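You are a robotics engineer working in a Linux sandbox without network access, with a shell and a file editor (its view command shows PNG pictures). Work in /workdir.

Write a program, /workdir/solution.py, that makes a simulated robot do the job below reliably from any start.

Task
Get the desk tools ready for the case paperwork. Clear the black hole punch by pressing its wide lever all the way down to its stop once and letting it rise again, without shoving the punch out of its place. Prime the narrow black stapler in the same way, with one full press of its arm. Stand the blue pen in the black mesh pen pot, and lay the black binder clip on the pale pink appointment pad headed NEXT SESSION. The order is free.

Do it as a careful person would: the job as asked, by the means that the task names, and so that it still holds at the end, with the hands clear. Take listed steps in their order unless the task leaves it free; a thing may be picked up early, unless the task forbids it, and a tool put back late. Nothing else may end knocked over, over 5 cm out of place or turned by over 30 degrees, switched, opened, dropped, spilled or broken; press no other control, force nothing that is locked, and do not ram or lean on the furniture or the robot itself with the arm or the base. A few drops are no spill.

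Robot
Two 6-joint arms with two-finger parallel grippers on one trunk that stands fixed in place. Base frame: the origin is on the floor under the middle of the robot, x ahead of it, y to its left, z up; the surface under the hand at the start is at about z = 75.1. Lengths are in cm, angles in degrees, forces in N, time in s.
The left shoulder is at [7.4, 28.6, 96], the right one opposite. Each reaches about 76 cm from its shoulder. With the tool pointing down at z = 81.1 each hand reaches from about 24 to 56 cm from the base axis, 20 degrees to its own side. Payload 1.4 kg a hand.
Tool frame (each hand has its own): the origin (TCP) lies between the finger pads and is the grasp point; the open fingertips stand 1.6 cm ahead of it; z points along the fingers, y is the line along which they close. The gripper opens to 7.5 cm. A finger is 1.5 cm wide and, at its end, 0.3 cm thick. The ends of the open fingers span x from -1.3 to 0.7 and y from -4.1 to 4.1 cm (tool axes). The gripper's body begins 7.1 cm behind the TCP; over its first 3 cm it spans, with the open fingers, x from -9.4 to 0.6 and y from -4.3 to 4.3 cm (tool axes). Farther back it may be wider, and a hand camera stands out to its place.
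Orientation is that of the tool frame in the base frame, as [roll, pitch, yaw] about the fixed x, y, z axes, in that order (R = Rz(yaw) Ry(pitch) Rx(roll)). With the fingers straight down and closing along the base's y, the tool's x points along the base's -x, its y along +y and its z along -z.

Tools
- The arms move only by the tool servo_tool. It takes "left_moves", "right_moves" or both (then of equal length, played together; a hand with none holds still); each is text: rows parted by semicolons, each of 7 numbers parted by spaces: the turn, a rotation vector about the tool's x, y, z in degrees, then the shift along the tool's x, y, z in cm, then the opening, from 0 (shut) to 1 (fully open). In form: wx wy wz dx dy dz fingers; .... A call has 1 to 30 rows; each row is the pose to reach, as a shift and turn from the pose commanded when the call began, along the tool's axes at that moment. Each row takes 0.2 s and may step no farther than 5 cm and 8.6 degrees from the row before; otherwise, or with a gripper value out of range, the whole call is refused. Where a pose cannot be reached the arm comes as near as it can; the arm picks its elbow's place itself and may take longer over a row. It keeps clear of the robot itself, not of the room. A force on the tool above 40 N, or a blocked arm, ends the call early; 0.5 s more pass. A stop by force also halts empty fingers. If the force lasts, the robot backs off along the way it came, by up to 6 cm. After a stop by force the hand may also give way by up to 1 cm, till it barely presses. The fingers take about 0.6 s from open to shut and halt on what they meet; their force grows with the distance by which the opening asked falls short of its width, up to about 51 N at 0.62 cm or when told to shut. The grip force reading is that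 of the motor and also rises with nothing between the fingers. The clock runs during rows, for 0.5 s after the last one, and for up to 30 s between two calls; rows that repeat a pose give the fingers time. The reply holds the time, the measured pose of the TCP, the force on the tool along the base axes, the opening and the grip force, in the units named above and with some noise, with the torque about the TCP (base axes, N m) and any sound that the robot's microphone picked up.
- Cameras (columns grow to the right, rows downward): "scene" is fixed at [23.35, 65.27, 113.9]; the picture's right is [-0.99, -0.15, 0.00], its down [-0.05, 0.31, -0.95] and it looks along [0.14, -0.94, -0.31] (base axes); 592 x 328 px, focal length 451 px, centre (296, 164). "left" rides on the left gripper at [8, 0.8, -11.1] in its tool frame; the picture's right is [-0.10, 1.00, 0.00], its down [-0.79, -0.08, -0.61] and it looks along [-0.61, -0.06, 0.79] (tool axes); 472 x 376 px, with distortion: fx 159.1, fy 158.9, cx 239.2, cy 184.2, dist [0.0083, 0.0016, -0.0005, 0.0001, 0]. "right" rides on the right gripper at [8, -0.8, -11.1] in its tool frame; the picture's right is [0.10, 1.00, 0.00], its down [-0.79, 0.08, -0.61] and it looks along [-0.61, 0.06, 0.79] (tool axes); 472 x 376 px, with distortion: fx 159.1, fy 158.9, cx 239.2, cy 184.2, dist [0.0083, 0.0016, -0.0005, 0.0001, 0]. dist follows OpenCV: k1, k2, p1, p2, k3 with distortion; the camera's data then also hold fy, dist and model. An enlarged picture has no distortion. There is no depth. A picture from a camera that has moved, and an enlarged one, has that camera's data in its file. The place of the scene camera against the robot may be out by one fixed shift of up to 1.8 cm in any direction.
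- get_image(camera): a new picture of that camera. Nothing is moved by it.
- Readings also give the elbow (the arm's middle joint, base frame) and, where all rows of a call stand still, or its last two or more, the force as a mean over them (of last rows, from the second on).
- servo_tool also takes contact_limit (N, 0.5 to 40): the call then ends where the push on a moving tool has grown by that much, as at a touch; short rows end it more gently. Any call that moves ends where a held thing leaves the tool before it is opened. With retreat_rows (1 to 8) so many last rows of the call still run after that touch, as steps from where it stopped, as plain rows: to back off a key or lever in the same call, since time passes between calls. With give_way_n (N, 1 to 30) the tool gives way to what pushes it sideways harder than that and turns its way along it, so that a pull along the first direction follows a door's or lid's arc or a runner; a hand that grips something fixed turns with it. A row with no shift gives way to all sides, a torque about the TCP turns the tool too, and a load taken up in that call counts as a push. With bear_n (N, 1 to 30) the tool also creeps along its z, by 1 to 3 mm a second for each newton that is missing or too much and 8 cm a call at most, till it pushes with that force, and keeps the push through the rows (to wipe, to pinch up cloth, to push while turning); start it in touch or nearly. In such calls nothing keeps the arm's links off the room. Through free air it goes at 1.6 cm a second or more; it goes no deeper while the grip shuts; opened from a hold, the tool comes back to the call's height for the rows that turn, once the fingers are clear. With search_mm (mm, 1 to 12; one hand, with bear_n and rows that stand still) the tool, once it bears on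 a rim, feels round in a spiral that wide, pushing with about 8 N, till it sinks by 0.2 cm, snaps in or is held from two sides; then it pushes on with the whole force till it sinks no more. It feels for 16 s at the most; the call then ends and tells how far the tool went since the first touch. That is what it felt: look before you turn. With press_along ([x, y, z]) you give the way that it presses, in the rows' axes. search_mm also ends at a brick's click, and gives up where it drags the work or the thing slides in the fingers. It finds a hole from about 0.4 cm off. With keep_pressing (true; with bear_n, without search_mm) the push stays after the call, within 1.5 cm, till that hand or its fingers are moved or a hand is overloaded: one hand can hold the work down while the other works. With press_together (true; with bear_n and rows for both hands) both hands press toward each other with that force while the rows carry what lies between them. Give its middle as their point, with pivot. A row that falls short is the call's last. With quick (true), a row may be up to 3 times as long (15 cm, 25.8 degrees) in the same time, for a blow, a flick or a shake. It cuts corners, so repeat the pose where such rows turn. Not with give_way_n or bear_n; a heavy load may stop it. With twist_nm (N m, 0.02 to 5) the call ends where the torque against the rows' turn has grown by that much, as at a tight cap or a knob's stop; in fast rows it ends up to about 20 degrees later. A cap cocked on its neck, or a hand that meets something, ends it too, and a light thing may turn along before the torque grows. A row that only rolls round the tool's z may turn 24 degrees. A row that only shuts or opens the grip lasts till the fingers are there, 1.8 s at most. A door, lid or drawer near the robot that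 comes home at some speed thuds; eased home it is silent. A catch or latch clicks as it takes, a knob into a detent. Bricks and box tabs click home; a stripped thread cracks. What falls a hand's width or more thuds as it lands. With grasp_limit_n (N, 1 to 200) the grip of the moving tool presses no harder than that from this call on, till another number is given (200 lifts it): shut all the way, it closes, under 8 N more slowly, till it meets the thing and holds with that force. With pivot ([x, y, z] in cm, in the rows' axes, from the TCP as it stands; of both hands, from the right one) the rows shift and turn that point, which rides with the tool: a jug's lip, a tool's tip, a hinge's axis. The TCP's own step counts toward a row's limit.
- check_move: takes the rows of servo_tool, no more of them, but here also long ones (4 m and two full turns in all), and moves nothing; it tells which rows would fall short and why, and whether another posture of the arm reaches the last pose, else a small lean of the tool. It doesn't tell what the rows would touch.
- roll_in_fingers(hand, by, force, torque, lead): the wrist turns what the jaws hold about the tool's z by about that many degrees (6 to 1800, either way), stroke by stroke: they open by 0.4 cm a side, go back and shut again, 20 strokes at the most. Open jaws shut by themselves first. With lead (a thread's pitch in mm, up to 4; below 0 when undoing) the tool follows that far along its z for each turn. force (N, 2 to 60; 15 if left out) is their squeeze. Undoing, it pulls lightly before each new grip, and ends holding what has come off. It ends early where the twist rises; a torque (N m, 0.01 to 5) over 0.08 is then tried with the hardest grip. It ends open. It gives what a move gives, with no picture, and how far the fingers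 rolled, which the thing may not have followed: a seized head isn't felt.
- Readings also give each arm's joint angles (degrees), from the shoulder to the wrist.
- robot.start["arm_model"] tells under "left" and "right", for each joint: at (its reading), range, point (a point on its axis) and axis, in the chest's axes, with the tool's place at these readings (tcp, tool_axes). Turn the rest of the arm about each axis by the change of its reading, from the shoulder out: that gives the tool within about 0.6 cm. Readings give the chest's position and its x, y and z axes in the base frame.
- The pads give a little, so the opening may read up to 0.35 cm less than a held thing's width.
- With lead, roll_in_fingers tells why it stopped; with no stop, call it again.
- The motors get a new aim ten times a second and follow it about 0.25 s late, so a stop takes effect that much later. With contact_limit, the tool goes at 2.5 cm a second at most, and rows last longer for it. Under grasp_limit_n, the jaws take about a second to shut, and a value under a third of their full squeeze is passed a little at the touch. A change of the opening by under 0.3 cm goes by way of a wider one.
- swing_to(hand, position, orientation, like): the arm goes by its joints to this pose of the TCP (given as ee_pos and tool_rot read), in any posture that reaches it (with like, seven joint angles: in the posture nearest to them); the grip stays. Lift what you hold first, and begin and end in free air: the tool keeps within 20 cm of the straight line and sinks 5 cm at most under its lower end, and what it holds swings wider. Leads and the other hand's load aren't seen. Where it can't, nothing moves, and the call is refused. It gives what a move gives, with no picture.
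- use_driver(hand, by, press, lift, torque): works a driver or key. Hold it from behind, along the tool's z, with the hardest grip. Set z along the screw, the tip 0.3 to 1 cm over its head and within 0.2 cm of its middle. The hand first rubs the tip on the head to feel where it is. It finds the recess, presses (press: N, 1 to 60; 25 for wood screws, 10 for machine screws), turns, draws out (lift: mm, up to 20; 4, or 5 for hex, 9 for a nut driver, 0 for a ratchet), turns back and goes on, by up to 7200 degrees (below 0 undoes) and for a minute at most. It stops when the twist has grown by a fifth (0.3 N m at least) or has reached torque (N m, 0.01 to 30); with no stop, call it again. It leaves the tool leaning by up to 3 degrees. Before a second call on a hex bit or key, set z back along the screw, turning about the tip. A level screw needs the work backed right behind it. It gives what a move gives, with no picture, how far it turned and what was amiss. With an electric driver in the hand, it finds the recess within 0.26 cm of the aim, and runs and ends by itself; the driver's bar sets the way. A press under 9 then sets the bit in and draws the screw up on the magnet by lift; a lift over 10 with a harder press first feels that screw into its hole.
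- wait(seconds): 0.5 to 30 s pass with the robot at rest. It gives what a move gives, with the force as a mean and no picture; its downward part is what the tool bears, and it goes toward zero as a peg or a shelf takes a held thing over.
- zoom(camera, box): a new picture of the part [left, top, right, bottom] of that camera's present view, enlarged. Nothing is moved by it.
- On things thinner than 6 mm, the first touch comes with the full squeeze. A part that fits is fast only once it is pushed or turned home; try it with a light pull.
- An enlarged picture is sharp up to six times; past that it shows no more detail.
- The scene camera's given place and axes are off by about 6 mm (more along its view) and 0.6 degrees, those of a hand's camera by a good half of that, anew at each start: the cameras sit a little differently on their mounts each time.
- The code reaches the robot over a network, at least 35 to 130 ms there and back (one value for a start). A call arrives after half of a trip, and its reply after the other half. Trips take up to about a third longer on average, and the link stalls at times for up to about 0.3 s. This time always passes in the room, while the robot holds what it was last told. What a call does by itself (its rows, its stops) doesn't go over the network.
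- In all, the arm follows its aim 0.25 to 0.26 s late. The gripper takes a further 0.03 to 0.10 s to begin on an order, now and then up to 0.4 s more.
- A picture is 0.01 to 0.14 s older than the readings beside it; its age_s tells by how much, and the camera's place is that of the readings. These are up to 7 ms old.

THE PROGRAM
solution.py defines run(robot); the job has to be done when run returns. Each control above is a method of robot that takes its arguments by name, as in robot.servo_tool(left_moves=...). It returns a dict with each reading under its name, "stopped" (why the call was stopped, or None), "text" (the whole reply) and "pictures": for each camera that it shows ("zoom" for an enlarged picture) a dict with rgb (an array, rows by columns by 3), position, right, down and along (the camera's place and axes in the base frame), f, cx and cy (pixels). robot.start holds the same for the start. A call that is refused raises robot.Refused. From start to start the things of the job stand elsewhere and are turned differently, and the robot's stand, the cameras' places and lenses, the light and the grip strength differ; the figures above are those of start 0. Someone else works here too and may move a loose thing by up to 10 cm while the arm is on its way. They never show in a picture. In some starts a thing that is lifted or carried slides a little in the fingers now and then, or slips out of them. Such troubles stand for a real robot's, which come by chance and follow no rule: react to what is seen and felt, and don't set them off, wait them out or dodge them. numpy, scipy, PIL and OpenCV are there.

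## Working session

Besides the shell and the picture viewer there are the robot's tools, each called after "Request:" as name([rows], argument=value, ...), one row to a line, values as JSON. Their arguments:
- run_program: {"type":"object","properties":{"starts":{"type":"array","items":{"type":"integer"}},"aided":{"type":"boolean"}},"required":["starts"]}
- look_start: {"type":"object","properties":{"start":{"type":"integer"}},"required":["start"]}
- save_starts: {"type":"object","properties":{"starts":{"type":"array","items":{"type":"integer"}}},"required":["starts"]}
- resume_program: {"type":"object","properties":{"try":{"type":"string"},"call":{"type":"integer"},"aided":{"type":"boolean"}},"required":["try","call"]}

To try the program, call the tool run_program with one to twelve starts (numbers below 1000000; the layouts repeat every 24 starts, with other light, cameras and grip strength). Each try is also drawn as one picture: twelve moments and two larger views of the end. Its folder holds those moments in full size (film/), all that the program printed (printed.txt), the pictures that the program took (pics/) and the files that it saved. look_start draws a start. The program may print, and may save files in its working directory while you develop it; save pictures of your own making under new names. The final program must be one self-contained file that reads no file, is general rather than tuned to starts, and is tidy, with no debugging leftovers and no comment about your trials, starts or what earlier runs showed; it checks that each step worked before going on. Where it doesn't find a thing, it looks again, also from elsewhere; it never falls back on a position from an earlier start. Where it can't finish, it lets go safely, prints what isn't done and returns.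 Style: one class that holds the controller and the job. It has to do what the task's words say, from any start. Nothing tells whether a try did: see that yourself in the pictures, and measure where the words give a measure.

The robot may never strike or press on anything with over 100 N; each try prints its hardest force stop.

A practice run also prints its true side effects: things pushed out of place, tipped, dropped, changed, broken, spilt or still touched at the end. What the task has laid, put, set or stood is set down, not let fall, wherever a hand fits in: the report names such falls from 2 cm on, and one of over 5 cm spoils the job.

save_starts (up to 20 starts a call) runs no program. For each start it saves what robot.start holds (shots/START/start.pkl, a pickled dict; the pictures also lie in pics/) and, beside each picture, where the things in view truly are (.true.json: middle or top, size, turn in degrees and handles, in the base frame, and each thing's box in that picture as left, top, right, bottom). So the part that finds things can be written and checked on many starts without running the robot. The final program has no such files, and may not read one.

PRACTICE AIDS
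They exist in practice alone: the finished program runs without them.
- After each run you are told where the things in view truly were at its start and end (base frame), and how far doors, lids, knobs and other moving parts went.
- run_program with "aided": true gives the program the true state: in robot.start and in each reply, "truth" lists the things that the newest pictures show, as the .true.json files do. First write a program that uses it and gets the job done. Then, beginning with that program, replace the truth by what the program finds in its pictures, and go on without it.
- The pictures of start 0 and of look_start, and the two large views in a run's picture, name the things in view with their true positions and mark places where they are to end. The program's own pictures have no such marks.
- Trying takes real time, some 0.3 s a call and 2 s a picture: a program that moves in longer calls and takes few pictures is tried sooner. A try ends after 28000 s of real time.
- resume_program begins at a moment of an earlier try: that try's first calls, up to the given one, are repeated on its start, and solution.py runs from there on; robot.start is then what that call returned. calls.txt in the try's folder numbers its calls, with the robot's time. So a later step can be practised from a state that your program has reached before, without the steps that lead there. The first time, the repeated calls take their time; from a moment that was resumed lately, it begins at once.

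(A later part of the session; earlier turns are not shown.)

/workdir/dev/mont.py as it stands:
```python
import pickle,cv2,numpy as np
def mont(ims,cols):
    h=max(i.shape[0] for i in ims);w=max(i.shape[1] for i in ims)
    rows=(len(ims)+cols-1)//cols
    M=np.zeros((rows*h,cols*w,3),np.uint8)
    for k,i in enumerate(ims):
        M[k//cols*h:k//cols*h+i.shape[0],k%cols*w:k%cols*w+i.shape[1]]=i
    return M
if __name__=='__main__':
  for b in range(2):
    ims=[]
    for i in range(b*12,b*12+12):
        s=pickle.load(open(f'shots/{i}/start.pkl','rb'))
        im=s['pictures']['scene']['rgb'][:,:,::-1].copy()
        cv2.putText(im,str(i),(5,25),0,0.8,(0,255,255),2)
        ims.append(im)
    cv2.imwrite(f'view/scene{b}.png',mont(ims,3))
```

View /workdir/view/a.png

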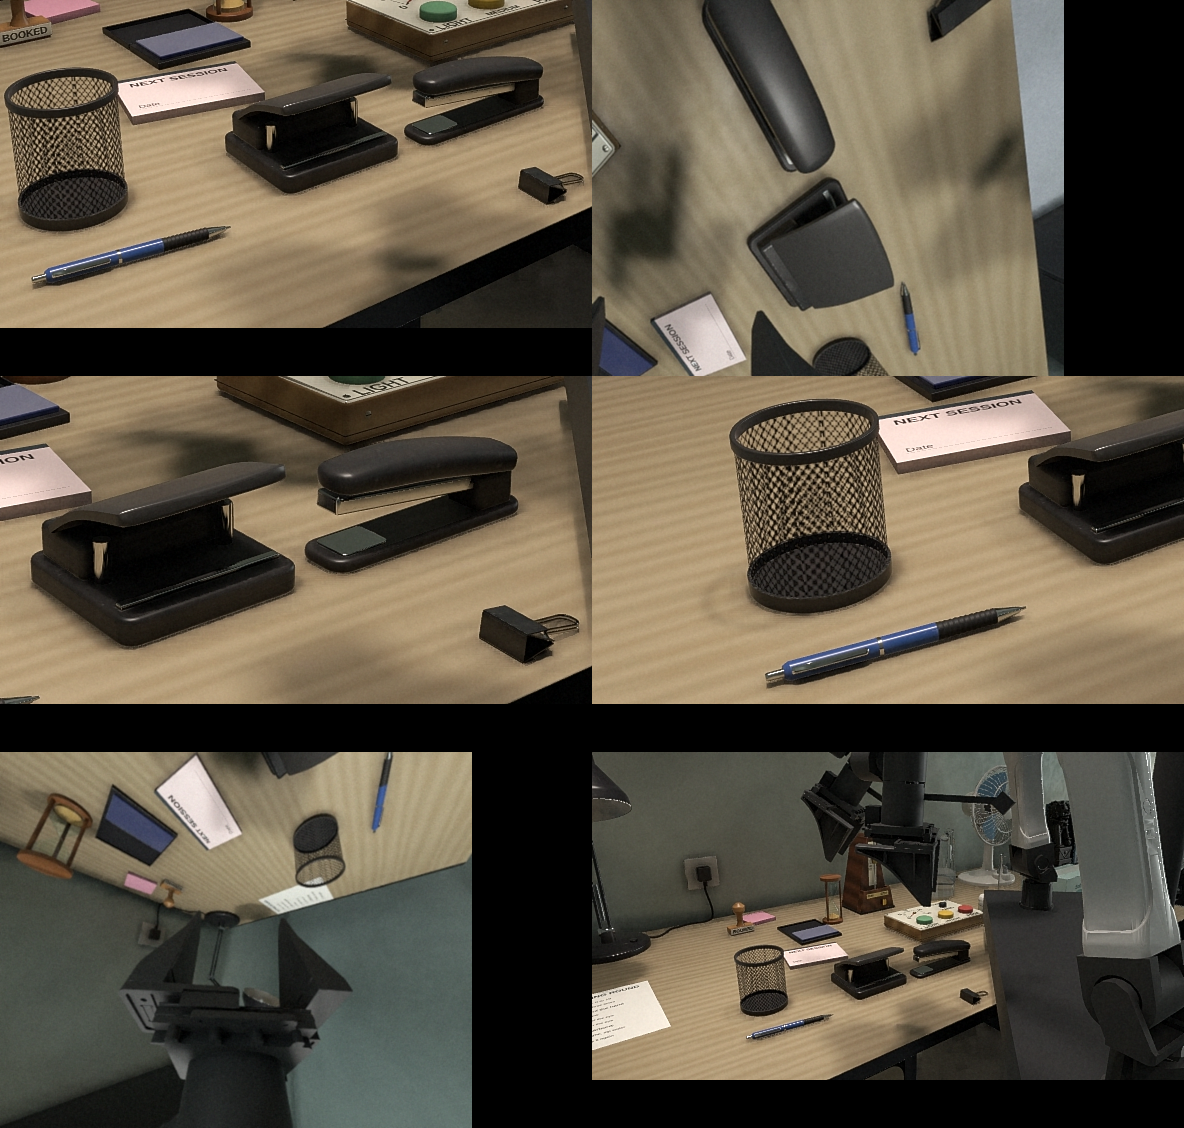

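```bash
cd /workdir && cat > dev/kin.py <<'E'
import numpy as np
from scipy.spatial.transform import Rotation as Rot
def rot(v): return Rot.from_rotvec(np.asarray(v,float),degrees=True).as_matrix()
def tool_frame(heading,pitch=0.,roll=0.):
    """fingers down, camera behind; heading = way it leans; pitch outward"""
    return rot([0,0,heading])@rot([0,-pitch,0])@np.diag([-1.,1,-1])@rot([0,0,roll])
def rpy(R): return Rot.from_matrix(R).as_euler('xyz',degrees=True)
def from_rpy(a): return Rot.from_euler('xyz',a,degrees=True).as_matrix()
def fk(m,q):
    R=np.eye(3);t=np.zeros(3)
    for a,p,ax,qq in zip(m['at'],m['point'],m['axis'],q):
        ax=np.array(ax);p=np.array(p)
        if not ax.any(): continue
        Ri=rot(ax/np.linalg.norm(ax)*(qq-a))
        t=t+R@(p-Ri@p);R=R@Ri
    return R@np.array(m['tcp'])+t+[0,0,96],R@np.array(m['tool_axes']).T
def ik(hand,p,R):
    side=1 if hand=='left' else -1
    W=np.asarray(p)-16.67*R[:,2]-4.3*R[:,0]-[6,30*side,96]
    phi=np.arctan2(W[1],W[0]);u=np.array([np.cos(phi),np.sin(phi),0]);n=np.array([-u[1],u[0],0])
    z=R[:,2];zp=z-n*(z@n);zp/=np.linalg.norm(zp)
    J=W-7.4*zp;r=J@u-2;h=J[2];d=np.hypot(r,h)
    a,b=26.4,25.23
    if d>a+b: return None,a+b-d
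    el=np.degrees(np.arccos(np.clip((d*d-a*a-b*b)/(2*a*b),-1,1)))
    q2=np.degrees(np.arctan2(r,h)-np.arctan2(b*np.sin(np.radians(el)),a+b*np.cos(np.radians(el))))
    q3=el+13.77
    q4=(np.degrees(np.arctan2(zp@u,zp[2]))-q2-q3+180)%360-180
    q5=90+side*np.degrees(np.arcsin(z@n))
    x0=np.cross(n,zp);y0=np.cross(z,x0)
    q6=side*-np.degrees(np.arctan2(R[:,0]@y0,R[:,0]@x0))
    q=np.array([-side*np.degrees(phi),q2,0,q3,q4,q5,q6])
    lo=np.array([-148,-88,-99,2,-88,2,-118]);hi=np.array([173,118,99,175,88,178,118])
    return q,min((q-lo).min(),(hi-q).min(),el)
if __name__=='__main__':
    import pickle
    s=pickle.load(open('/workdir/shots/0/start.pkl','rb'))
    for h in['left','right']:
        for q in [[10,20,0,80,50,70,30],[-20,40,0,60,20,120,-80]]:
            p,R=fk(s['arm_model'][h],q);print(h,q,ik(h,p,R))
E
python3 dev/kin.py
```

```text
left [10, 20, 0, 80, 50, 70, 30] (array([10.04625729, 19.72648288,  0.        , 80.3657137 , 49.88194183,
       70.02472665, 30.04103699]), np.float64(38.11805817348858))
left [-20, 40, 0, 60, 20, 120, -80] (array([-20.07987654,  39.72620053,   0.        ,  60.40565726,
        19.83392969, 119.93394176, -80.05025522]), np.float64(37.94974478000711))
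right [10, 20, 0, 80, 50, 70, 30] (array([10.05048127, 19.7248604 ,  0.        , 80.37230127, 49.8872798 ,
       70.02380862, 30.04689319]), np.float64(38.112720202917785))
right [-20, 40, 0, 60, 20, 120, -80] (array([-20.08035566,  39.71629152,   0.        ,  60.42309401,
        19.83909311, 119.93086822, -80.04754419]), np.float64(37.95245581087204))
```

```bash
cd /workdir && cat > solution.py <<'E'
import sys; sys.path.insert(0,'/workdir/dev')
import os, time, pickle, numpy as np
from kin import *
def proj(p,X):
    d=np.asarray(X)-p['position']; z=d@p['along']
    return np.array([p['cx']+p['f']*(d@p['right'])/z,p['cy']+p['f']*(d@p['down'])/z]),z
def run(robot):
    out=[]
    T={t['name']:t for t in robot.start['truth']}
    sc=robot.start['pictures']['scene']
    park={'left':[26,42,100],'right':[28,-42,100]}
    for h in park: robot.swing_to(hand=h,position=park[h],orientation=[180,0,180])
    for n,size in [('hole punch lever',20),('stapler arm',20),('pen',19),('pen pot',22),('binder clip',9),('appointment pad',19)]:
        if n not in T: continue
        X=np.array(T[n].get('centre',T[n].get('top')))+[0,0,{'pen pot':4.5,'hole punch lever':-2,'stapler arm':-1}.get(n,0)]
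        c,z=proj(sc,X); w=max(size/2*sc['f']/z,49); hh=w*328/592
        c=np.clip(c,[w,hh],[592-w,328-hh])
        r=robot.zoom(camera='scene',box=[int(c[0]-w),int(c[1]-hh),int(c[0]+w),int(c[1]+hh)])
        out.append(('scene',n,None,r))
    for h,side in(('left',1),('right',-1)):
        poses=[([36,side*8,101],-side*30,0,0),([48,side*10,104],-side*25,20,0),([42,side*6,101],-side*30,0,side*60),([44,side*4,101],-side*30,10,-side*90)]
        for p,hd,pt,rl in poses:
            R=tool_frame(hd,pt,rl)
            try: m=robot.swing_to(hand=h,position=p,orientation=list(rpy(R)))
            except robot.Refused as e: print('refused',h,p,e); continue
            out.append((h,'survey',m,robot.get_image(camera=h)))
        robot.swing_to(hand=h,position=park[h],orientation=[180,0,180])
    pickle.dump((robot.start,out),open('data.pkl','wb'))
E
```

```text
(no output)
```

Request:
run_program(starts=[1,4,6,14,18], aided=true)

```text
start 1: the program ran to its end; ended at 13 s after 22 calls; force stops 0; side effects: none; picture: runs/004_start1/film.png
truly, at the start (base frame, cm): hole punch lever middle [45.2, -10.6, 80.9], turned to -0.0 degrees (shut 0.0, open 16.0); stapler arm middle [32.3, -20.0, 79.2], turned to -0.0 degrees (shut 0.0, open 9.0); pen middle [47.7, 4.3, 75.6], turned 42.0 degrees; pen pot top [61.3, 3.9, 75.5], turned -128.0 degrees; binder clip middle [31.8, -3.5, 75.9], turned -57.0 degrees; appointment pad middle [47.9, -29.9, 75.5], turned 180.0 degrees; stapler middle [32.4, -19.9, 76.7], turned -135.0 degrees; green tapping pad middle [30.4, -44.5, 79.4], slid to -0.0 (shut 0.0, open 0.6); hole punch middle [46.0, -11.3, 77.0], turned -135.0 degrees; yellow tapping pad middle [25.5, -49.5, 79.4], slid to -0.0 (shut 0.0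, open 0.6); counter pointer middle [33.5, -50.9, 78.9], turned to 0.0 degrees (shut 0.0, open 243.0); tap counter middle [28.3, -52.3, 76.9], turned -135.0 degrees; red tapping pad middle [20.5, -54.4, 79.4], slid to -0.0 (shut 0.0, open 0.6); zero button middle [26.5, -58.0, 79.3], slid to -0.0 (shut 0.0, open 0.6); pen pot middle [61.3, 3.9, 80.0], turned -128.0 degrees; ink pad middle [63.8, -34.3, 75.7], turned -135.0 degrees
truly, at the end (base frame, cm): hole punch lever middle [45.2, -10.6, 80.9], turned to -0.0 degrees (shut 0.0, open 16.0); stapler arm middle [32.3, -20.0, 79.2], turned to -0.0 degrees (shut 0.0, open 9.0); pen middle [47.7, 4.3, 75.6], turned 42.0 degrees; pen pot top [61.3, 3.9, 75.5], turned -128.0 degrees; binder clip middle [31.8, -3.5, 75.9], turned -57.0 degrees; appointment pad middle [47.9, -29.9, 75.5], turned 180.0 degrees; green tapping pad middle [30.4, -44.5, 79.4], slid to -0.0 (shut 0.0, open 0.6); yellow tapping pad middle [25.5, -49.5, 79.4], slid to -0.0 (shut 0.0, open 0.6); counter pointer middle [33.5, -50.9, 78.9], turned to 0.0 degrees (shut 0.0, open 243.0); tap counter middle [28.3, -52.3, 76.9], turned -135.0 degrees; red tapping pad middle [20.5, -54.4, 79.4], slid to -0.0 (shut 0.0, open 0.6); zero button middle [26.5, -58.0, 79.3], slid to -0.0 (shut 0.0, open 0.6); metronome weight middle [46.1, -64.5, 89.8], slid to -0.0 (shut -3.0, open 2.8); stapler middle [32.4, -19.9, 76.7], turned -135.0 degrees; dial middle [13.8, -62.6, 79.9], turned to 0.0 degrees (shut 0.0, open 355.0); kitchen timer middle [13.8, -62.6, 76.8], turned -135.0 degrees
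truly, parts that move: hole punch lever turns from 0 (shut) to 16 (open) degrees: -0 at the start, -0 to -0 on the way, -0 at the end; stapler arm turns from 0 (shut) to 9 (open) degrees: -0 at the start, -0 to -0 on the way, -0 at the end; green tapping pad slides from 0 (shut) to 6 (open) mm: -0 at the start, -0 to -0 on the way, -0 at the end; yellow tapping pad slides from 0 (shut) to 6 (open) mm: -0 at the start, -0 to -0 on the way, -0 at the end; counter pointer turns from 0 (shut) to 243 (open) degrees: 0 at the start, 0 to 0 on the way, 0 at the end; red tapping pad slides from 0 (shut) to 6 (open) mm: -0 at the start, -0 to -0 on the way, -0 at the end; zero button slides from 0 (shut) to 6 (open) mm: -0 at the start, -0 to -0 on the way, -0 at the end; metronome weight slides from -30 (shut) to 28 (open) mm: -0 at the start, -0 to -0 on the way, -0 at the end
refused left [36, 8, 101] it found no way there; nothing moved
refused left [42, 6, 101] it found no way there; nothing moved
refused right [36, -8, 101] it found no way there; nothing moved
refused right [42, -6, 101] it found no way there; nothing moved

start 4: the program ran to its end; ended at 12 s after 22 calls; force stops 0; side effects: none; picture: runs/004_start4/film.png
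truly, at the start (base frame, cm): hole punch lever middle [42.3, -5.9, 80.9], turned to -0.0 degrees (shut 0.0, open 16.0); stapler arm middle [29.3, -15.4, 79.2], turned to -0.0 degrees (shut 0.0, open 9.0); pen middle [53.8, 4.9, 75.6], turned 129.0 degrees; pen pot top [61.9, 9.9, 75.5], turned 131.0 degrees; binder clip middle [39.9, 8.4, 75.9], turned 132.0 degrees; appointment pad middle [62.4, -9.3, 75.5], turned -68.0 degrees; stapler middle [29.4, -15.3, 76.7], turned -135.0 degrees; hole punch middle [43.0, -6.6, 77.0], turned -135.0 degrees; green tapping pad middle [33.9, -41.0, 79.4], slid to -0.0 (shut 0.0, open 0.6); pen pot middle [61.9, 9.9, 80.0], turned 131.0 degrees; yellow tapping pad middle [29.0, -46.0, 79.4], slid to -0.0 (shut 0.0, open 0.6); counter pointer middle [37.0, -47.4, 78.9], turned to 0.0 degrees (shut 0.0, open 243.0); ink pad middle [60.8, -29.7, 75.7], turned -135.0 degrees; tap counter middle [31.8, -48.8, 76.9], turned -135.0 degrees; red tapping pad middle [24.1, -50.9, 79.4], slid to -0.0 (shut 0.0, open 0.6); zero button middle [30.1, -54.5, 79.3], slid to -0.0 (shut 0.0, open 0.6)
truly, at the end (base frame, cm): hole punch lever middle [42.3, -5.9, 80.9], turned to -0.0 degrees (shut 0.0, open 16.0); stapler arm middle [29.3, -15.4, 79.2], turned to -0.0 degrees (shut 0.0, open 9.0); pen middle [53.8, 4.9, 75.6], turned 129.0 degrees; pen pot top [61.9, 9.9, 75.5], turned 131.0 degrees; binder clip middle [39.9, 8.4, 75.9], turned 132.0 degrees; appointment pad middle [62.4, -9.3, 75.5], turned -68.0 degrees; yellow tapping pad middle [29.0, -46.0, 79.4], slid to -0.0 (shut 0.0, open 0.6); green tapping pad middle [33.9, -41.0, 79.4], slid to -0.0 (shut 0.0, open 0.6); red tapping pad middle [24.1, -50.9, 79.4], slid to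 -0.0 (shut 0.0, open 0.6); counter pointer middle [37.0, -47.4, 78.9], turned to 0.0 degrees (shut 0.0, open 243.0); tap counter middle [31.8, -48.8, 76.9], turned -135.0 degrees; zero button middle [30.1, -54.5, 79.3], slid to -0.0 (shut 0.0, open 0.6); dial middle [17.3, -59.0, 79.9], turned to 0.0 degrees (shut 0.0, open 355.0); kitchen timer middle [17.3, -59.0, 76.8], turned -135.0 degrees; stapler middle [29.4, -15.3, 76.7], turned -135.0 degrees; index card middle [32.5, -65.0, 75.2], turned -133.0 degrees
truly, parts that move: hole punch lever turns from 0 (shut) to 16 (open) degrees: -0 at the start, -0 to -0 on the way, -0 at the end; stapler arm turns from 0 (shut) to 9 (open) degrees: -0 at the start, -0 to -0 on the way, -0 at the end; green tapping pad slides from 0 (shut) to 6 (open) mm: -0 at the start, -0 to -0 on the way, -0 at the end; yellow tapping pad slides from 0 (shut) to 6 (open) mm: -0 at the start, -0 to -0 on the way, -0 at the end; counter pointer turns from 0 (shut) to 243 (open) degrees: 0 at the start, 0 to 0 on the way, 0 at the end; red tapping pad slides from 0 (shut) to 6 (open) mm: -0 at the start, -0 to -0 on the way, -0 at the end; zero button slides from 0 (shut) to 6 (open) mm: -0 at the start, -0 to -0 on the way, -0 at the end; metronome catch slides from 0 (shut) to 28 (open) mm: 28 at the start, 28 to 28 on the way, 28 at the end
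refused left [36, 8, 101] it found no way there; nothing moved
refused left [42, 6, 101] it found no way there; nothing moved
refused right [36, -8, 101] it found no way there; nothing moved
refused right [42, -6, 101] it found no way there; nothing moved

start 6: the program ran to its end; ended at 12 s after 22 calls; force stops 0; side effects: none; picture: runs/004_start6/film.png
truly, at the start (base frame, cm): hole punch lever middle [46.4, -2.3, 80.9], turned to -0.0 degrees (shut 0.0, open 16.0); stapler arm middle [33.5, -11.8, 79.2], turned to -0.0 degrees (shut 0.0, open 9.0); pen middle [53.1, 20.2, 75.6], turned -77.0 degrees; pen pot top [64.8, 12.3, 75.5], turned -34.0 degrees; binder clip middle [34.3, 5.3, 75.9], turned -156.0 degrees; appointment pad middle [65.3, -6.6, 75.5], turned -20.0 degrees; yellow tapping pad middle [25.5, -42.4, 79.4], slid to -0.0 (shut 0.0, open 0.6); zero button middle [26.5, -51.0, 79.3], slid to -0.0 (shut 0.0, open 0.6); counter pointer middle [33.5, -43.9, 78.9], turned to 0.0 degrees (shut 0.0, open 243.0); red tapping pad middle [20.5, -47.4, 79.4], slid to -0.0 (shut 0.0, open 0.6); green tapping pad middle [30.4, -37.5, 79.4], slid to -0.0 (shut 0.0, open 0.6); tap counter middle [28.3, -45.3, 76.9], turned -135.0 degrees; dial middle [13.8, -55.5, 79.9], turned to 0.0 degrees (shut 0.0, open 355.0); kitchen timer middle [13.8, -55.5, 76.8], turned -135.0 degrees; index card middle [29.0, -61.5, 75.2], turned -133.0 degrees; metronome catch middle [43.7, -57.0, 77.9], slid to 2.8 (shut 0.0, open 2.8)
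truly, at the end (base frame, cm): hole punch lever middle [46.4, -2.3, 80.9], turned to -0.0 degrees (shut 0.0, open 16.0); stapler arm middle [33.5, -11.8, 79.2], turned to -0.0 degrees (shut 0.0, open 9.0); pen middle [53.1, 20.2, 75.6], turned -77.0 degrees; pen pot top [64.8, 12.3, 75.5], turned -34.0 degrees; binder clip middle [34.3, 5.3, 75.9], turned -156.0 degrees; appointment pad middle [65.3, -6.6, 75.5], turned -20.0 degrees; yellow tapping pad middle [25.5, -42.4, 79.4], slid to -0.0 (shut 0.0, open 0.6); green tapping pad middle [30.4, -37.5, 79.4], slid to -0.0 (shut 0.0, open 0.6); counter pointer middle [33.5, -43.9, 78.9], turned to 0.0 degrees (shut 0.0, open 243.0); zero button middle [26.5, -51.0, 79.3], slid to -0.0 (shut 0.0, open 0.6); red tapping pad middle [20.5, -47.4, 79.4], slid to -0.0 (shut 0.0, open 0.6); tap counter middle [28.3, -45.3, 76.9], turned -135.0 degrees; dial middle [13.8, -55.5, 79.9], turned to 0.0 degrees (shut 0.0, open 355.0); kitchen timer middle [13.8, -55.5, 76.8], turned -135.0 degrees; metronome catch middle [43.7, -57.0, 77.9], slid to 2.8 (shut 0.0, open 2.8); index card middle [29.0, -61.5, 75.2], turned -133.0 degrees
truly, parts that move: hole punch lever turns from 0 (shut) to 16 (open) degrees: -0 at the start, -0 to -0 on the way, -0 at the end; stapler arm turns from 0 (shut) to 9 (open) degrees: -0 at the start, -0 to -0 on the way, -0 at the end; yellow tapping pad slides from 0 (shut) to 6 (open) mm: -0 at the start, -0 to -0 on the way, -0 at the end; zero button slides from 0 (shut) to 6 (open) mm: -0 at the start, -0 to -0 on the way, -0 at the end; counter pointer turns from 0 (shut) to 243 (open) degrees: 0 at the start, 0 to 0 on the way, 0 at the end; red tapping pad slides from 0 (shut) to 6 (open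) mm: -0 at the start, -0 to -0 on the way, -0 at the end; green tapping pad slides from 0 (shut) to 6 (open) mm: -0 at the start, -0 to -0 on the way, -0 at the end; dial turns from 0 (shut) to 355 (open) degrees: 0 at the start, 0 to 0 on the way, 0 at the end
refused left [36, 8, 101] it found no way there; nothing moved
refused left [42, 6, 101] it found no way there; nothing moved
refused right [36, -8, 101] it found no way there; nothing moved
refused right [42, -6, 101] it found no way there; nothing moved

start 14: the program ran to its end; ended at 13 s after 22 calls; force stops 0; side effects: none; picture: runs/004_start14/film.png
truly, at the start (base frame, cm): hole punch lever middle [39.3, -9.4, 80.9], turned to -0.0 degrees (shut 0.0, open 16.0); stapler arm middle [26.3, -18.9, 79.2], turned to -0.0 degrees (shut 0.0, open 9.0); pen middle [33.9, 5.7, 75.6], turned -29.0 degrees; pen pot top [50.1, 9.4, 75.5], turned 177.0 degrees; binder clip middle [29.1, -5.6, 75.9], turned -160.0 degrees; appointment pad middle [59.1, -14.0, 75.5], turned 39.0 degrees; stapler middle [26.4, -18.8, 76.7], turned -135.0 degrees; hole punch middle [40.0, -10.2, 77.0], turned -135.0 degrees; pen pot middle [50.1, 9.4, 80.0], turned 177.0 degrees; green tapping pad middle [30.4, -37.5, 79.4], slid to -0.0 (shut 0.0, open 0.6); yellow tapping pad middle [25.5, -42.4, 79.4], slid to -0.0 (shut 0.0, open 0.6); counter pointer middle [33.5, -43.9, 78.9], turned to 0.0 degrees (shut 0.0, open 243.0); tap counter middle [28.3, -45.3, 76.9], turned -135.0 degrees; red tapping pad middle [20.5, -47.4, 79.4], slid to -0.0 (shut 0.0, open 0.6); zero button middle [26.5, -51.0, 79.3], slid to -0.0 (shut 0.0, open 0.6); ink pad middle [57.8, -33.2, 75.7], turned -135.0 degrees
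truly, at the end (base frame, cm): hole punch lever middle [39.3, -9.4, 80.9], turned to -0.0 degrees (shut 0.0, open 16.0); stapler arm middle [26.3, -18.9, 79.2], turned to -0.0 degrees (shut 0.0, open 9.0); pen middle [33.9, 5.7, 75.6], turned -29.0 degrees; pen pot top [50.1, 9.4, 75.5], turned 177.0 degrees; binder clip middle [29.1, -5.6, 75.9], turned -160.0 degrees; appointment pad middle [59.1, -14.0, 75.5], turned 39.0 degrees; yellow tapping pad middle [25.5, -42.4, 79.4], slid to -0.0 (shut 0.0, open 0.6); green tapping pad middle [30.4, -37.5, 79.4], slid to -0.0 (shut 0.0, open 0.6); counter pointer middle [33.5, -43.9, 78.9], turned to 0.0 degrees (shut 0.0, open 243.0); zero button middle [26.5, -51.0, 79.3], slid to -0.0 (shut 0.0, open 0.6); red tapping pad middle [20.5, -47.4, 79.4], slid to -0.0 (shut 0.0, open 0.6); tap counter middle [28.3, -45.3, 76.9], turned -135.0 degrees; dial middle [13.8, -55.5, 79.9], turned to 0.0 degrees (shut 0.0, open 355.0); kitchen timer middle [13.8, -55.5, 76.8], turned -135.0 degrees; metronome catch middle [43.7, -57.0, 77.9], slid to 2.8 (shut 0.0, open 2.8); index card middle [29.0, -61.5, 75.2], turned -133.0 degrees
truly, parts that move: hole punch lever turns from 0 (shut) to 16 (open) degrees: -0 at the start, -0 to -0 on the way, -0 at the end; stapler arm turns from 0 (shut) to 9 (open) degrees: -0 at the start, -0 to -0 on the way, -0 at the end; green tapping pad slides from 0 (shut) to 6 (open) mm: -0 at the start, -0 to -0 on the way, -0 at the end; yellow tapping pad slides from 0 (shut) to 6 (open) mm: -0 at the start, -0 to -0 on the way, -0 at the end; counter pointer turns from 0 (shut) to 243 (open) degrees: 0 at the start, 0 to 0 on the way, 0 at the end; red tapping pad slides from 0 (shut) to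 6 (open) mm: -0 at the start, -0 to -0 on the way, -0 at the end; zero button slides from 0 (shut) to 6 (open) mm: -0 at the start, -0 to -0 on the way, -0 at the end; metronome weight slides from -30 (shut) to 28 (open) mm: -0 at the start, -0 to -0 on the way, -0 at the end
refused left [36, 8, 101] it found no way there; nothing moved
refused left [42, 6, 101] it found no way there; nothing moved
refused right [36, -8, 101] it found no way there; nothing moved
refused right [42, -6, 101] it found no way there; nothing moved

start 18: the program ran to its end; ended at 14 s after 22 calls; force stops 0; side effects: none; picture: runs/004_start18/film.png
truly, at the start (base frame, cm): hole punch lever middle [44.6, -4.1, 80.9], turned to -0.0 degrees (shut 0.0, open 16.0); stapler arm middle [31.6, -13.6, 79.2], turned to -0.0 degrees (shut 0.0, open 9.0); pen middle [53.7, 14.4, 75.6], turned 60.0 degrees; pen pot top [55.4, 2.5, 75.5], turned 126.0 degrees; binder clip middle [27.0, 2.0, 75.9], turned -72.0 degrees; appointment pad middle [52.8, -17.5, 75.5], turned -28.0 degrees; stapler middle [31.7, -13.5, 76.7], turned -135.0 degrees; green tapping pad middle [30.4, -37.5, 79.4], slid to -0.0 (shut 0.0, open 0.6); hole punch middle [45.3, -4.9, 77.0], turned -135.0 degrees; yellow tapping pad middle [25.5, -42.4, 79.4], slid to -0.0 (shut 0.0, open 0.6); counter pointer middle [33.5, -43.9, 78.9], turned to 0.0 degrees (shut 0.0, open 243.0); pen pot middle [55.4, 2.5, 80.0], turned 126.0 degrees; tap counter middle [28.3, -45.3, 76.9], turned -135.0 degrees; zero button middle [26.5, -51.0, 79.3], slid to -0.0 (shut 0.0, open 0.6); hourglass middle [55.9, -46.0, 81.3], turned -135.0 degrees; ink pad middle [63.1, -27.9, 75.7], turned -135.0 degrees
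truly, at the end (base frame, cm): hole punch lever middle [44.6, -4.1, 80.9], turned to -0.0 degrees (shut 0.0, open 16.0); stapler arm middle [31.6, -13.6, 79.2], turned to -0.0 degrees (shut 0.0, open 9.0); pen middle [53.7, 14.4, 75.6], turned 60.0 degrees; pen pot top [55.4, 2.5, 75.5], turned 126.0 degrees; binder clip middle [27.0, 2.0, 75.9], turned -72.0 degrees; appointment pad middle [52.8, -17.5, 75.5], turned -28.0 degrees; yellow tapping pad middle [25.5, -42.4, 79.4], slid to -0.0 (shut 0.0, open 0.6); green tapping pad middle [30.4, -37.5, 79.4], slid to -0.0 (shut 0.0, open 0.6); counter pointer middle [33.5, -43.9, 78.9], turned to 0.0 degrees (shut 0.0, open 243.0); zero button middle [26.5, -51.0, 79.3], slid to -0.0 (shut 0.0, open 0.6); red tapping pad middle [20.5, -47.4, 79.4], slid to -0.0 (shut 0.0, open 0.6); tap counter middle [28.3, -45.3, 76.9], turned -135.0 degrees; dial middle [13.8, -55.5, 79.9], turned to 0.0 degrees (shut 0.0, open 355.0); kitchen timer middle [13.8, -55.5, 76.8], turned -135.0 degrees; metronome catch middle [43.7, -57.0, 77.9], slid to 2.8 (shut 0.0, open 2.8); index card middle [29.0, -61.5, 75.2], turned -133.0 degrees
truly, parts that move: hole punch lever turns from 0 (shut) to 16 (open) degrees: -0 at the start, -0 to -0 on the way, -0 at the end; stapler arm turns from 0 (shut) to 9 (open) degrees: -0 at the start, -0 to -0 on the way, -0 at the end; green tapping pad slides from 0 (shut) to 6 (open) mm: -0 at the start, -0 to -0 on the way, -0 at the end; yellow tapping pad slides from 0 (shut) to 6 (open) mm: -0 at the start, -0 to -0 on the way, -0 at the end; counter pointer turns from 0 (shut) to 243 (open) degrees: 0 at the start, 0 to 0 on the way, 0 at the end; zero button slides from 0 (shut) to 6 (open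) mm: -0 at the start, -0 to -0 on the way, -0 at the end; metronome catch slides from 0 (shut) to 28 (open) mm: 28 at the start, 28 to 28 on the way, 28 at the end; metronome rod turns from -34 (shut) to 34 (open) degrees: -0 at the start, -0 to -0 on the way, -0 at the end
refused left [36, 8, 101] it found no way there; nothing moved
refused left [42, 6, 101] it found no way there; nothing moved
refused right [36, -8, 101] it found no way there; nothing moved
refused right [42, -6, 101] it found no way there; nothing moved
```

```bash
cd /workdir && python3 - <<'E'
import sys; sys.path.insert(0,'dev')
from mont import *
D={i:pickle.load(open(f'runs/004_start{i}/data.pkl','rb')) for i in [1,4,6,14,18]}
def g(im): return (255*(im/255.)**0.6).astype(np.uint8)[:,:,::-1]
ims=[]
for n in ['hole punch lever','stapler arm','binder clip']:
    for i in [4,6,14]:
        for c,nn,m,r in D[i][1]:
            if nn==n: ims.append(g(r['pictures']['zoom']['rgb']))
cv2.imwrite('view/a.png',mont(ims,3))
ims=[r['pictures'][c]['rgb'][:,:,::-1] for i in [4,18] for c,nn,m,r in D[i][1] if nn=='survey']
cv2.imwrite('view/b.png',mont(ims,4))
E
```

```text
(no output)
```

View /workdir/view/a.png

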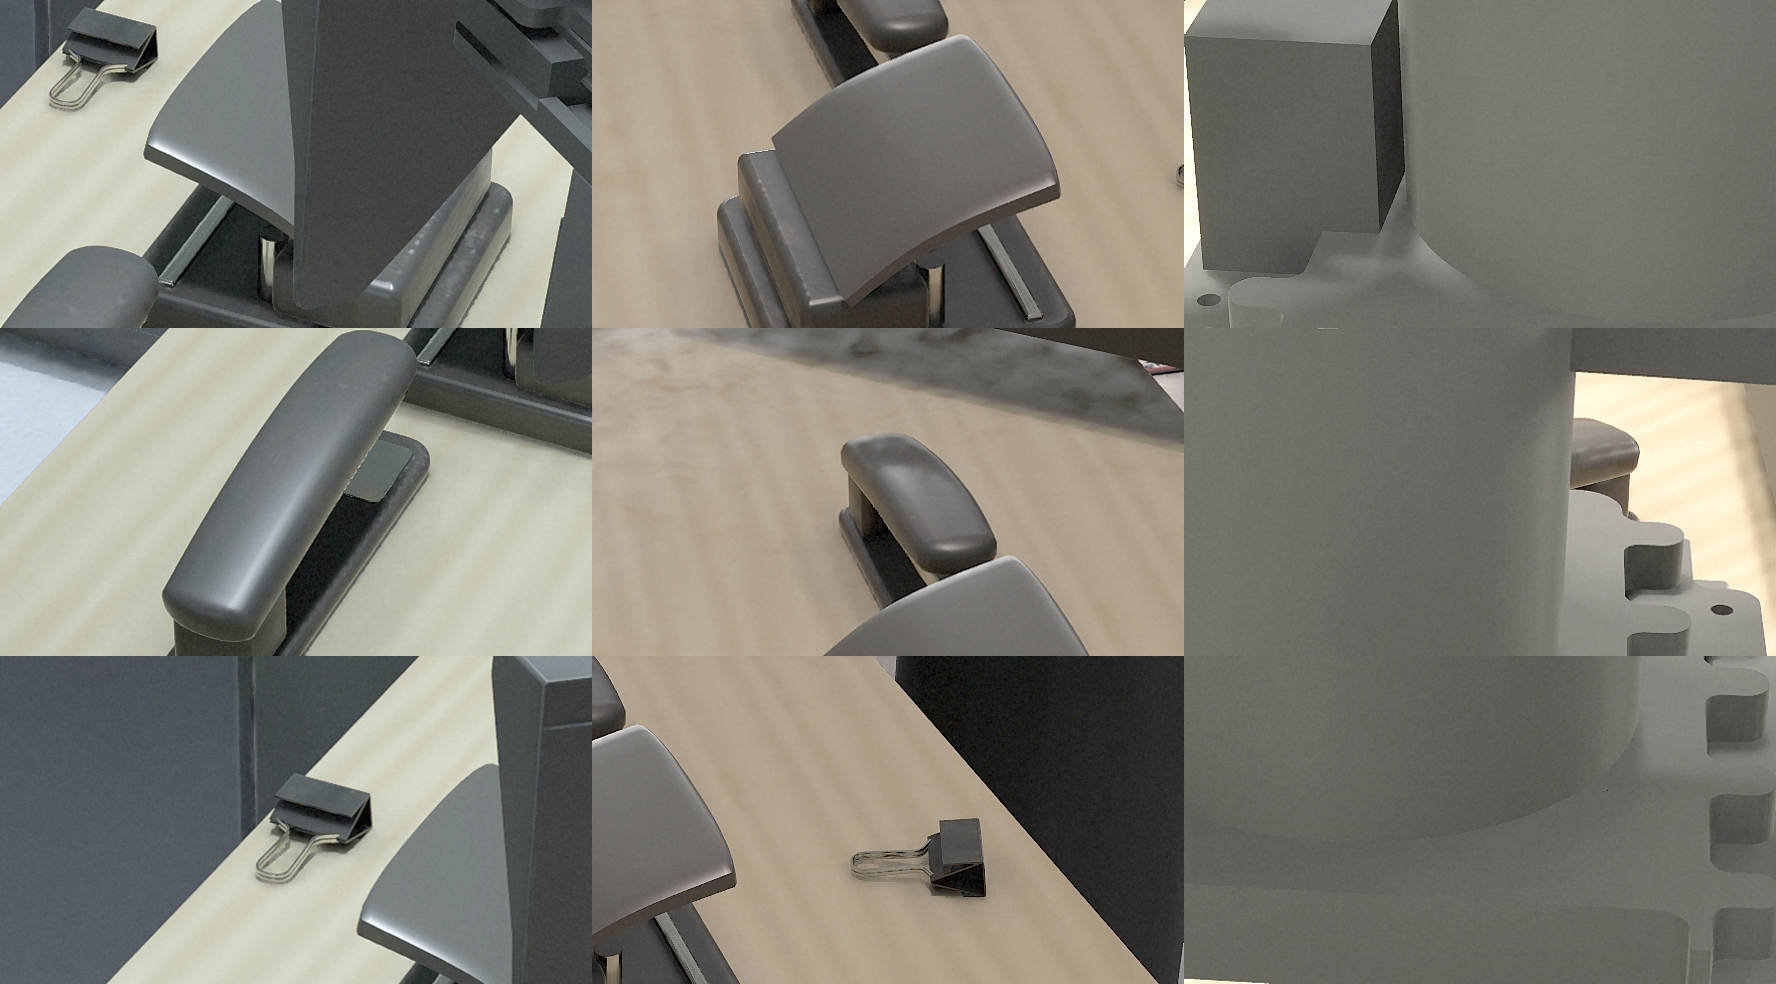

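View /workdir/view/b.png

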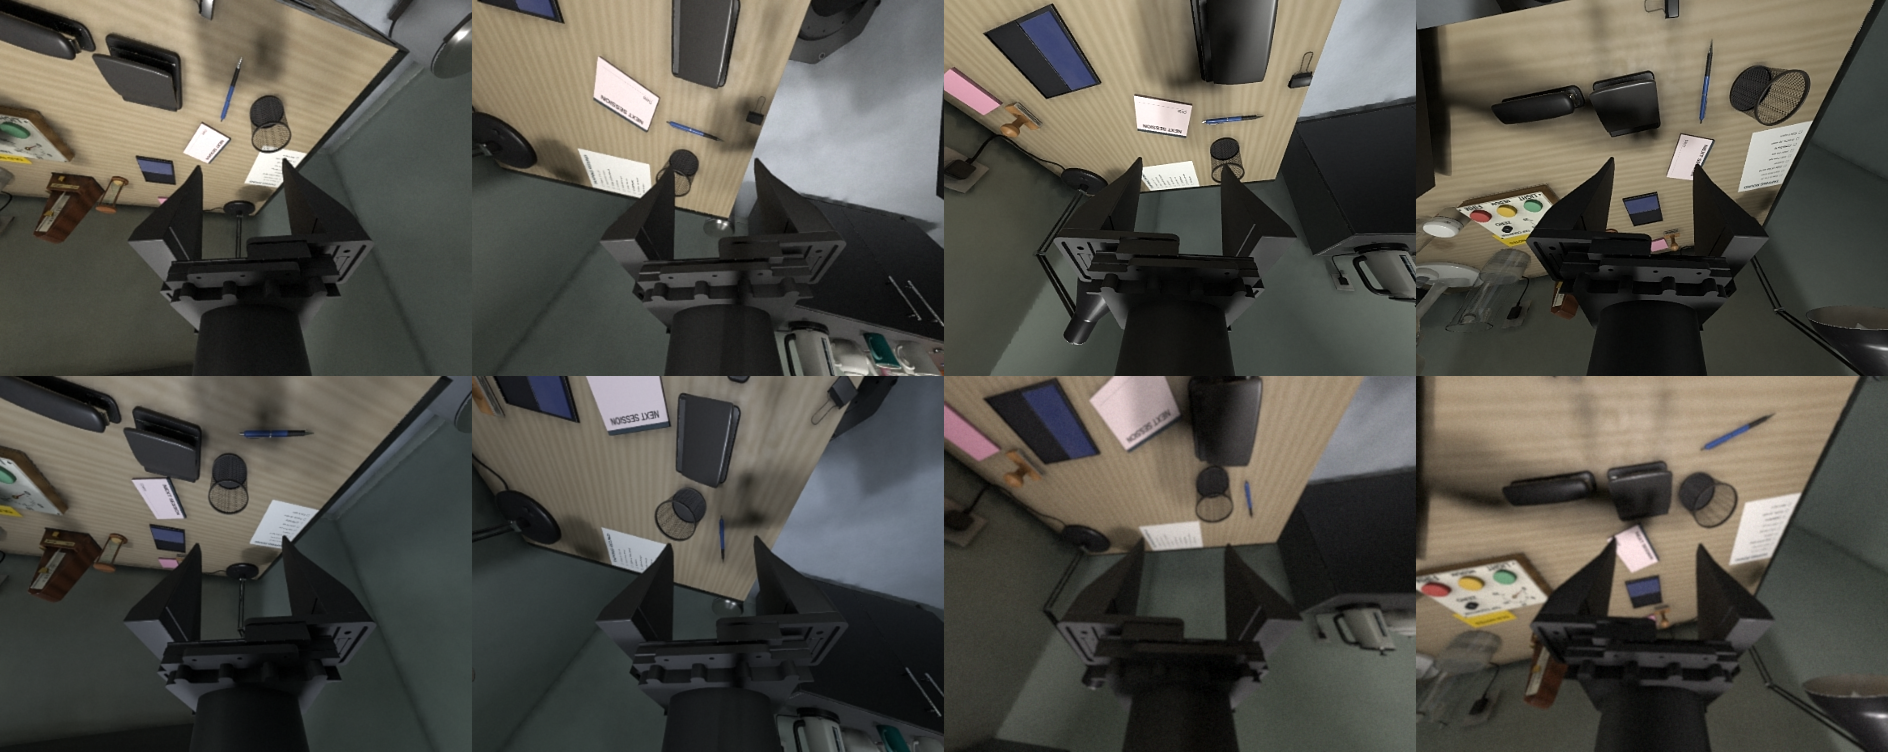

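```bash
cd /workdir && cat > solution.py <<'E'
import sys; sys.path.insert(0,'/workdir/dev')
import os, time, pickle, numpy as np
from kin import *
def run(robot):
    out=[]
    rng=np.random.default_rng(1)
    park={'left':[26,42,100],'right':[28,-42,100]}
    for h in park: robot.swing_to(hand=h,position=park[h],orientation=[180,0,180])
    for h,side in(('left',1),('right',-1)):
        n=0
        while n<26:
            p=np.array([rng.uniform(28,58),rng.uniform(-22,16),rng.uniform(91,97)])
            az=np.degrees(np.arctan2(p[1]-30*side,p[0]-6))
            R=tool_frame(az+rng.uniform(-70,70),rng.uniform(-10,35),0)
            q,mg=ik(h,p,R)
            cam=p+R@[8,0,-11]
            if mg<6 or cam[0]<22: continue
            aim=cam+(p-cam)*(cam[2]-75)/(cam[2]-p[2])
            if np.hypot(aim[0]-58,aim[1]+5)>22: continue
            try: m=robot.swing_to(hand=h,position=list(p),orientation=list(rpy(R)))
            except robot.Refused as e: print('refused',h,p,e); continue
            n+=1
            m=robot.wait(seconds=0.5)
            m['cmd']=(p,R)
            out.append((h,'survey',m,robot.get_image(camera=h)))
            if n%2==0: out.append((h,'zoom',m,robot.zoom(camera=h,box=[120,0,360,190])))
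        robot.swing_to(hand=h,position=park[h],orientation=[180,0,180])
    pickle.dump((robot.start,out),open('data.pkl','wb'))
E
```

```text
(no output)
```

Request:
run_program(starts=[0,14], aided=true)

```text
start 0: the program ran to its end; ended at 123 s after 186 calls; force stops 0; side effects: none; picture: runs/005_start0/film.png
truly, at the start (base frame, cm): hole punch lever middle [38.4, -10.3, 80.9], turned to -0.0 degrees (shut 0.0, open 16.0); stapler arm middle [25.5, -19.8, 79.2], turned to -0.0 degrees (shut 0.0, open 9.0); pen middle [48.2, 6.7, 75.6], turned -143.0 degrees; pen pot top [55.6, -0.1, 75.5], turned 147.0 degrees; binder clip middle [18.8, -7.5, 75.9], turned 132.0 degrees; appointment pad middle [53.5, -21.8, 75.5], turned -147.0 degrees; green tapping pad middle [30.4, -37.5, 79.4], slid to -0.0 (shut 0.0, open 0.6); stapler middle [25.6, -19.7, 76.7], turned -135.0 degrees; counter pointer middle [33.5, -43.9, 78.9], turned to 0.0 degrees (shut 0.0, open 243.0); yellow tapping pad middle [25.5, -42.4, 79.4], slid to -0.0 (shut 0.0, open 0.6); hole punch middle [39.2, -11.0, 77.0], turned -135.0 degrees; tap counter middle [28.3, -45.3, 76.9], turned -135.0 degrees; red tapping pad middle [20.5, -47.4, 79.4], slid to -0.0 (shut 0.0, open 0.6); zero button middle [26.5, -51.0, 79.3], slid to -0.0 (shut 0.0, open 0.6); ink pad middle [57.0, -34.0, 75.7], turned -135.0 degrees; hourglass middle [55.9, -46.0, 81.3], turned -135.0 degrees
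truly, at the end (base frame, cm): hole punch lever middle [38.4, -10.3, 80.9], turned to -0.0 degrees (shut 0.0, open 16.0); stapler arm middle [25.5, -19.8, 79.2], turned to -0.0 degrees (shut 0.0, open 9.0); pen middle [48.2, 6.7, 75.6], turned -143.0 degrees; pen pot top [55.6, -0.1, 75.5], turned 147.0 degrees; binder clip middle [18.8, -7.5, 75.9], turned 132.0 degrees; appointment pad middle [53.5, -21.8, 75.5], turned -147.0 degrees; yellow tapping pad middle [25.5, -42.4, 79.4], slid to -0.0 (shut 0.0, open 0.6); green tapping pad middle [30.4, -37.5, 79.4], slid to -0.0 (shut 0.0, open 0.6); counter pointer middle [33.5, -43.9, 78.9], turned to 0.0 degrees (shut 0.0, open 243.0); zero button middle [26.5, -51.0, 79.3], slid to -0.0 (shut 0.0, open 0.6); red tapping pad middle [20.5, -47.4, 79.4], slid to -0.0 (shut 0.0, open 0.6); tap counter middle [28.3, -45.3, 76.9], turned -135.0 degrees; dial middle [13.8, -55.5, 79.9], turned to 0.0 degrees (shut 0.0, open 355.0); kitchen timer middle [13.8, -55.5, 76.8], turned -135.0 degrees; metronome catch middle [43.7, -57.0, 77.9], slid to 2.8 (shut 0.0, open 2.8); index card middle [29.0, -61.5, 75.2], turned -133.0 degrees
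truly, parts that move: hole punch lever turns from 0 (shut) to 16 (open) degrees: -0 at the start, -0 to -0 on the way, -0 at the end; stapler arm turns from 0 (shut) to 9 (open) degrees: -0 at the start, -0 to -0 on the way, -0 at the end; green tapping pad slides from 0 (shut) to 6 (open) mm: -0 at the start, -0 to -0 on the way, -0 at the end; counter pointer turns from 0 (shut) to 243 (open) degrees: 0 at the start, 0 to 0 on the way, 0 at the end; yellow tapping pad slides from 0 (shut) to 6 (open) mm: -0 at the start, -0 to -0 on the way, -0 at the end; red tapping pad slides from 0 (shut) to 6 (open) mm: -0 at the start, -0 to -0 on the way, -0 at the end; zero button slides from 0 (shut) to 6 (open) mm: -0 at the start, -0 to -0 on the way, -0 at the end; metronome weight slides from -30 (shut) to 28 (open) mm: -0 at the start, -0 to -0 on the way, -0 at the end

start 14: the program ran to its end; ended at 123 s after 186 calls; force stops 0; side effects: none; picture: runs/005_start14/film.png
truly, at the start (base frame, cm): hole punch lever middle [39.3, -9.4, 80.9], turned to -0.0 degrees (shut 0.0, open 16.0); stapler arm middle [26.3, -18.9, 79.2], turned to -0.0 degrees (shut 0.0, open 9.0); pen middle [33.9, 5.7, 75.6], turned -29.0 degrees; pen pot top [50.1, 9.4, 75.5], turned 177.0 degrees; binder clip middle [29.1, -5.6, 75.9], turned -160.0 degrees; appointment pad middle [59.1, -14.0, 75.5], turned 39.0 degrees; stapler middle [26.4, -18.8, 76.7], turned -135.0 degrees; hole punch middle [40.0, -10.2, 77.0], turned -135.0 degrees; pen pot middle [50.1, 9.4, 80.0], turned 177.0 degrees; green tapping pad middle [30.4, -37.5, 79.4], slid to -0.0 (shut 0.0, open 0.6); yellow tapping pad middle [25.5, -42.4, 79.4], slid to -0.0 (shut 0.0, open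 0.6); counter pointer middle [33.5, -43.9, 78.9], turned to 0.0 degrees (shut 0.0, open 243.0); tap counter middle [28.3, -45.3, 76.9], turned -135.0 degrees; red tapping pad middle [20.5, -47.4, 79.4], slid to -0.0 (shut 0.0, open 0.6); zero button middle [26.5, -51.0, 79.3], slid to -0.0 (shut 0.0, open 0.6); ink pad middle [57.8, -33.2, 75.7], turned -135.0 degrees
truly, at the end (base frame, cm): hole punch lever middle [39.3, -9.4, 80.9], turned to -0.0 degrees (shut 0.0, open 16.0); stapler arm middle [26.3, -18.9, 79.2], turned to -0.0 degrees (shut 0.0, open 9.0); pen middle [33.9, 5.7, 75.6], turned -29.0 degrees; pen pot top [50.1, 9.4, 75.5], turned 177.0 degrees; binder clip middle [29.1, -5.6, 75.9], turned -160.0 degrees; appointment pad middle [59.1, -14.0, 75.5], turned 39.0 degrees; yellow tapping pad middle [25.5, -42.4, 79.4], slid to -0.0 (shut 0.0, open 0.6); green tapping pad middle [30.4, -37.5, 79.4], slid to -0.0 (shut 0.0, open 0.6); counter pointer middle [33.5, -43.9, 78.9], turned to 0.0 degrees (shut 0.0, open 243.0); zero button middle [26.5, -51.0, 79.3], slid to -0.0 (shut 0.0, open 0.6); red tapping pad middle [20.5, -47.4, 79.4], slid to -0.0 (shut 0.0, open 0.6); tap counter middle [28.3, -45.3, 76.9], turned -135.0 degrees; dial middle [13.8, -55.5, 79.9], turned to 0.0 degrees (shut 0.0, open 355.0); kitchen timer middle [13.8, -55.5, 76.8], turned -135.0 degrees; metronome catch middle [43.7, -57.0, 77.9], slid to 2.8 (shut 0.0, open 2.8); index card middle [29.0, -61.5, 75.2], turned -133.0 degrees
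truly, parts that move: hole punch lever turns from 0 (shut) to 16 (open) degrees: -0 at the start, -0 to -0 on the way, -0 at the end; stapler arm turns from 0 (shut) to 9 (open) degrees: -0 at the start, -0 to -0 on the way, -0 at the end; green tapping pad slides from 0 (shut) to 6 (open) mm: -0 at the start, -0 to -0 on the way, -0 at the end; yellow tapping pad slides from 0 (shut) to 6 (open) mm: -0 at the start, -0 to -0 on the way, -0 at the end; counter pointer turns from 0 (shut) to 243 (open) degrees: 0 at the start, 0 to 0 on the way, 0 at the end; red tapping pad slides from 0 (shut) to 6 (open) mm: -0 at the start, -0 to -0 on the way, -0 at the end; zero button slides from 0 (shut) to 6 (open) mm: -0 at the start, -0 to -0 on the way, -0 at the end; metronome weight slides from -30 (shut) to 28 (open) mm: -0 at the start, -0 to -0 on the way, -0 at the end
```

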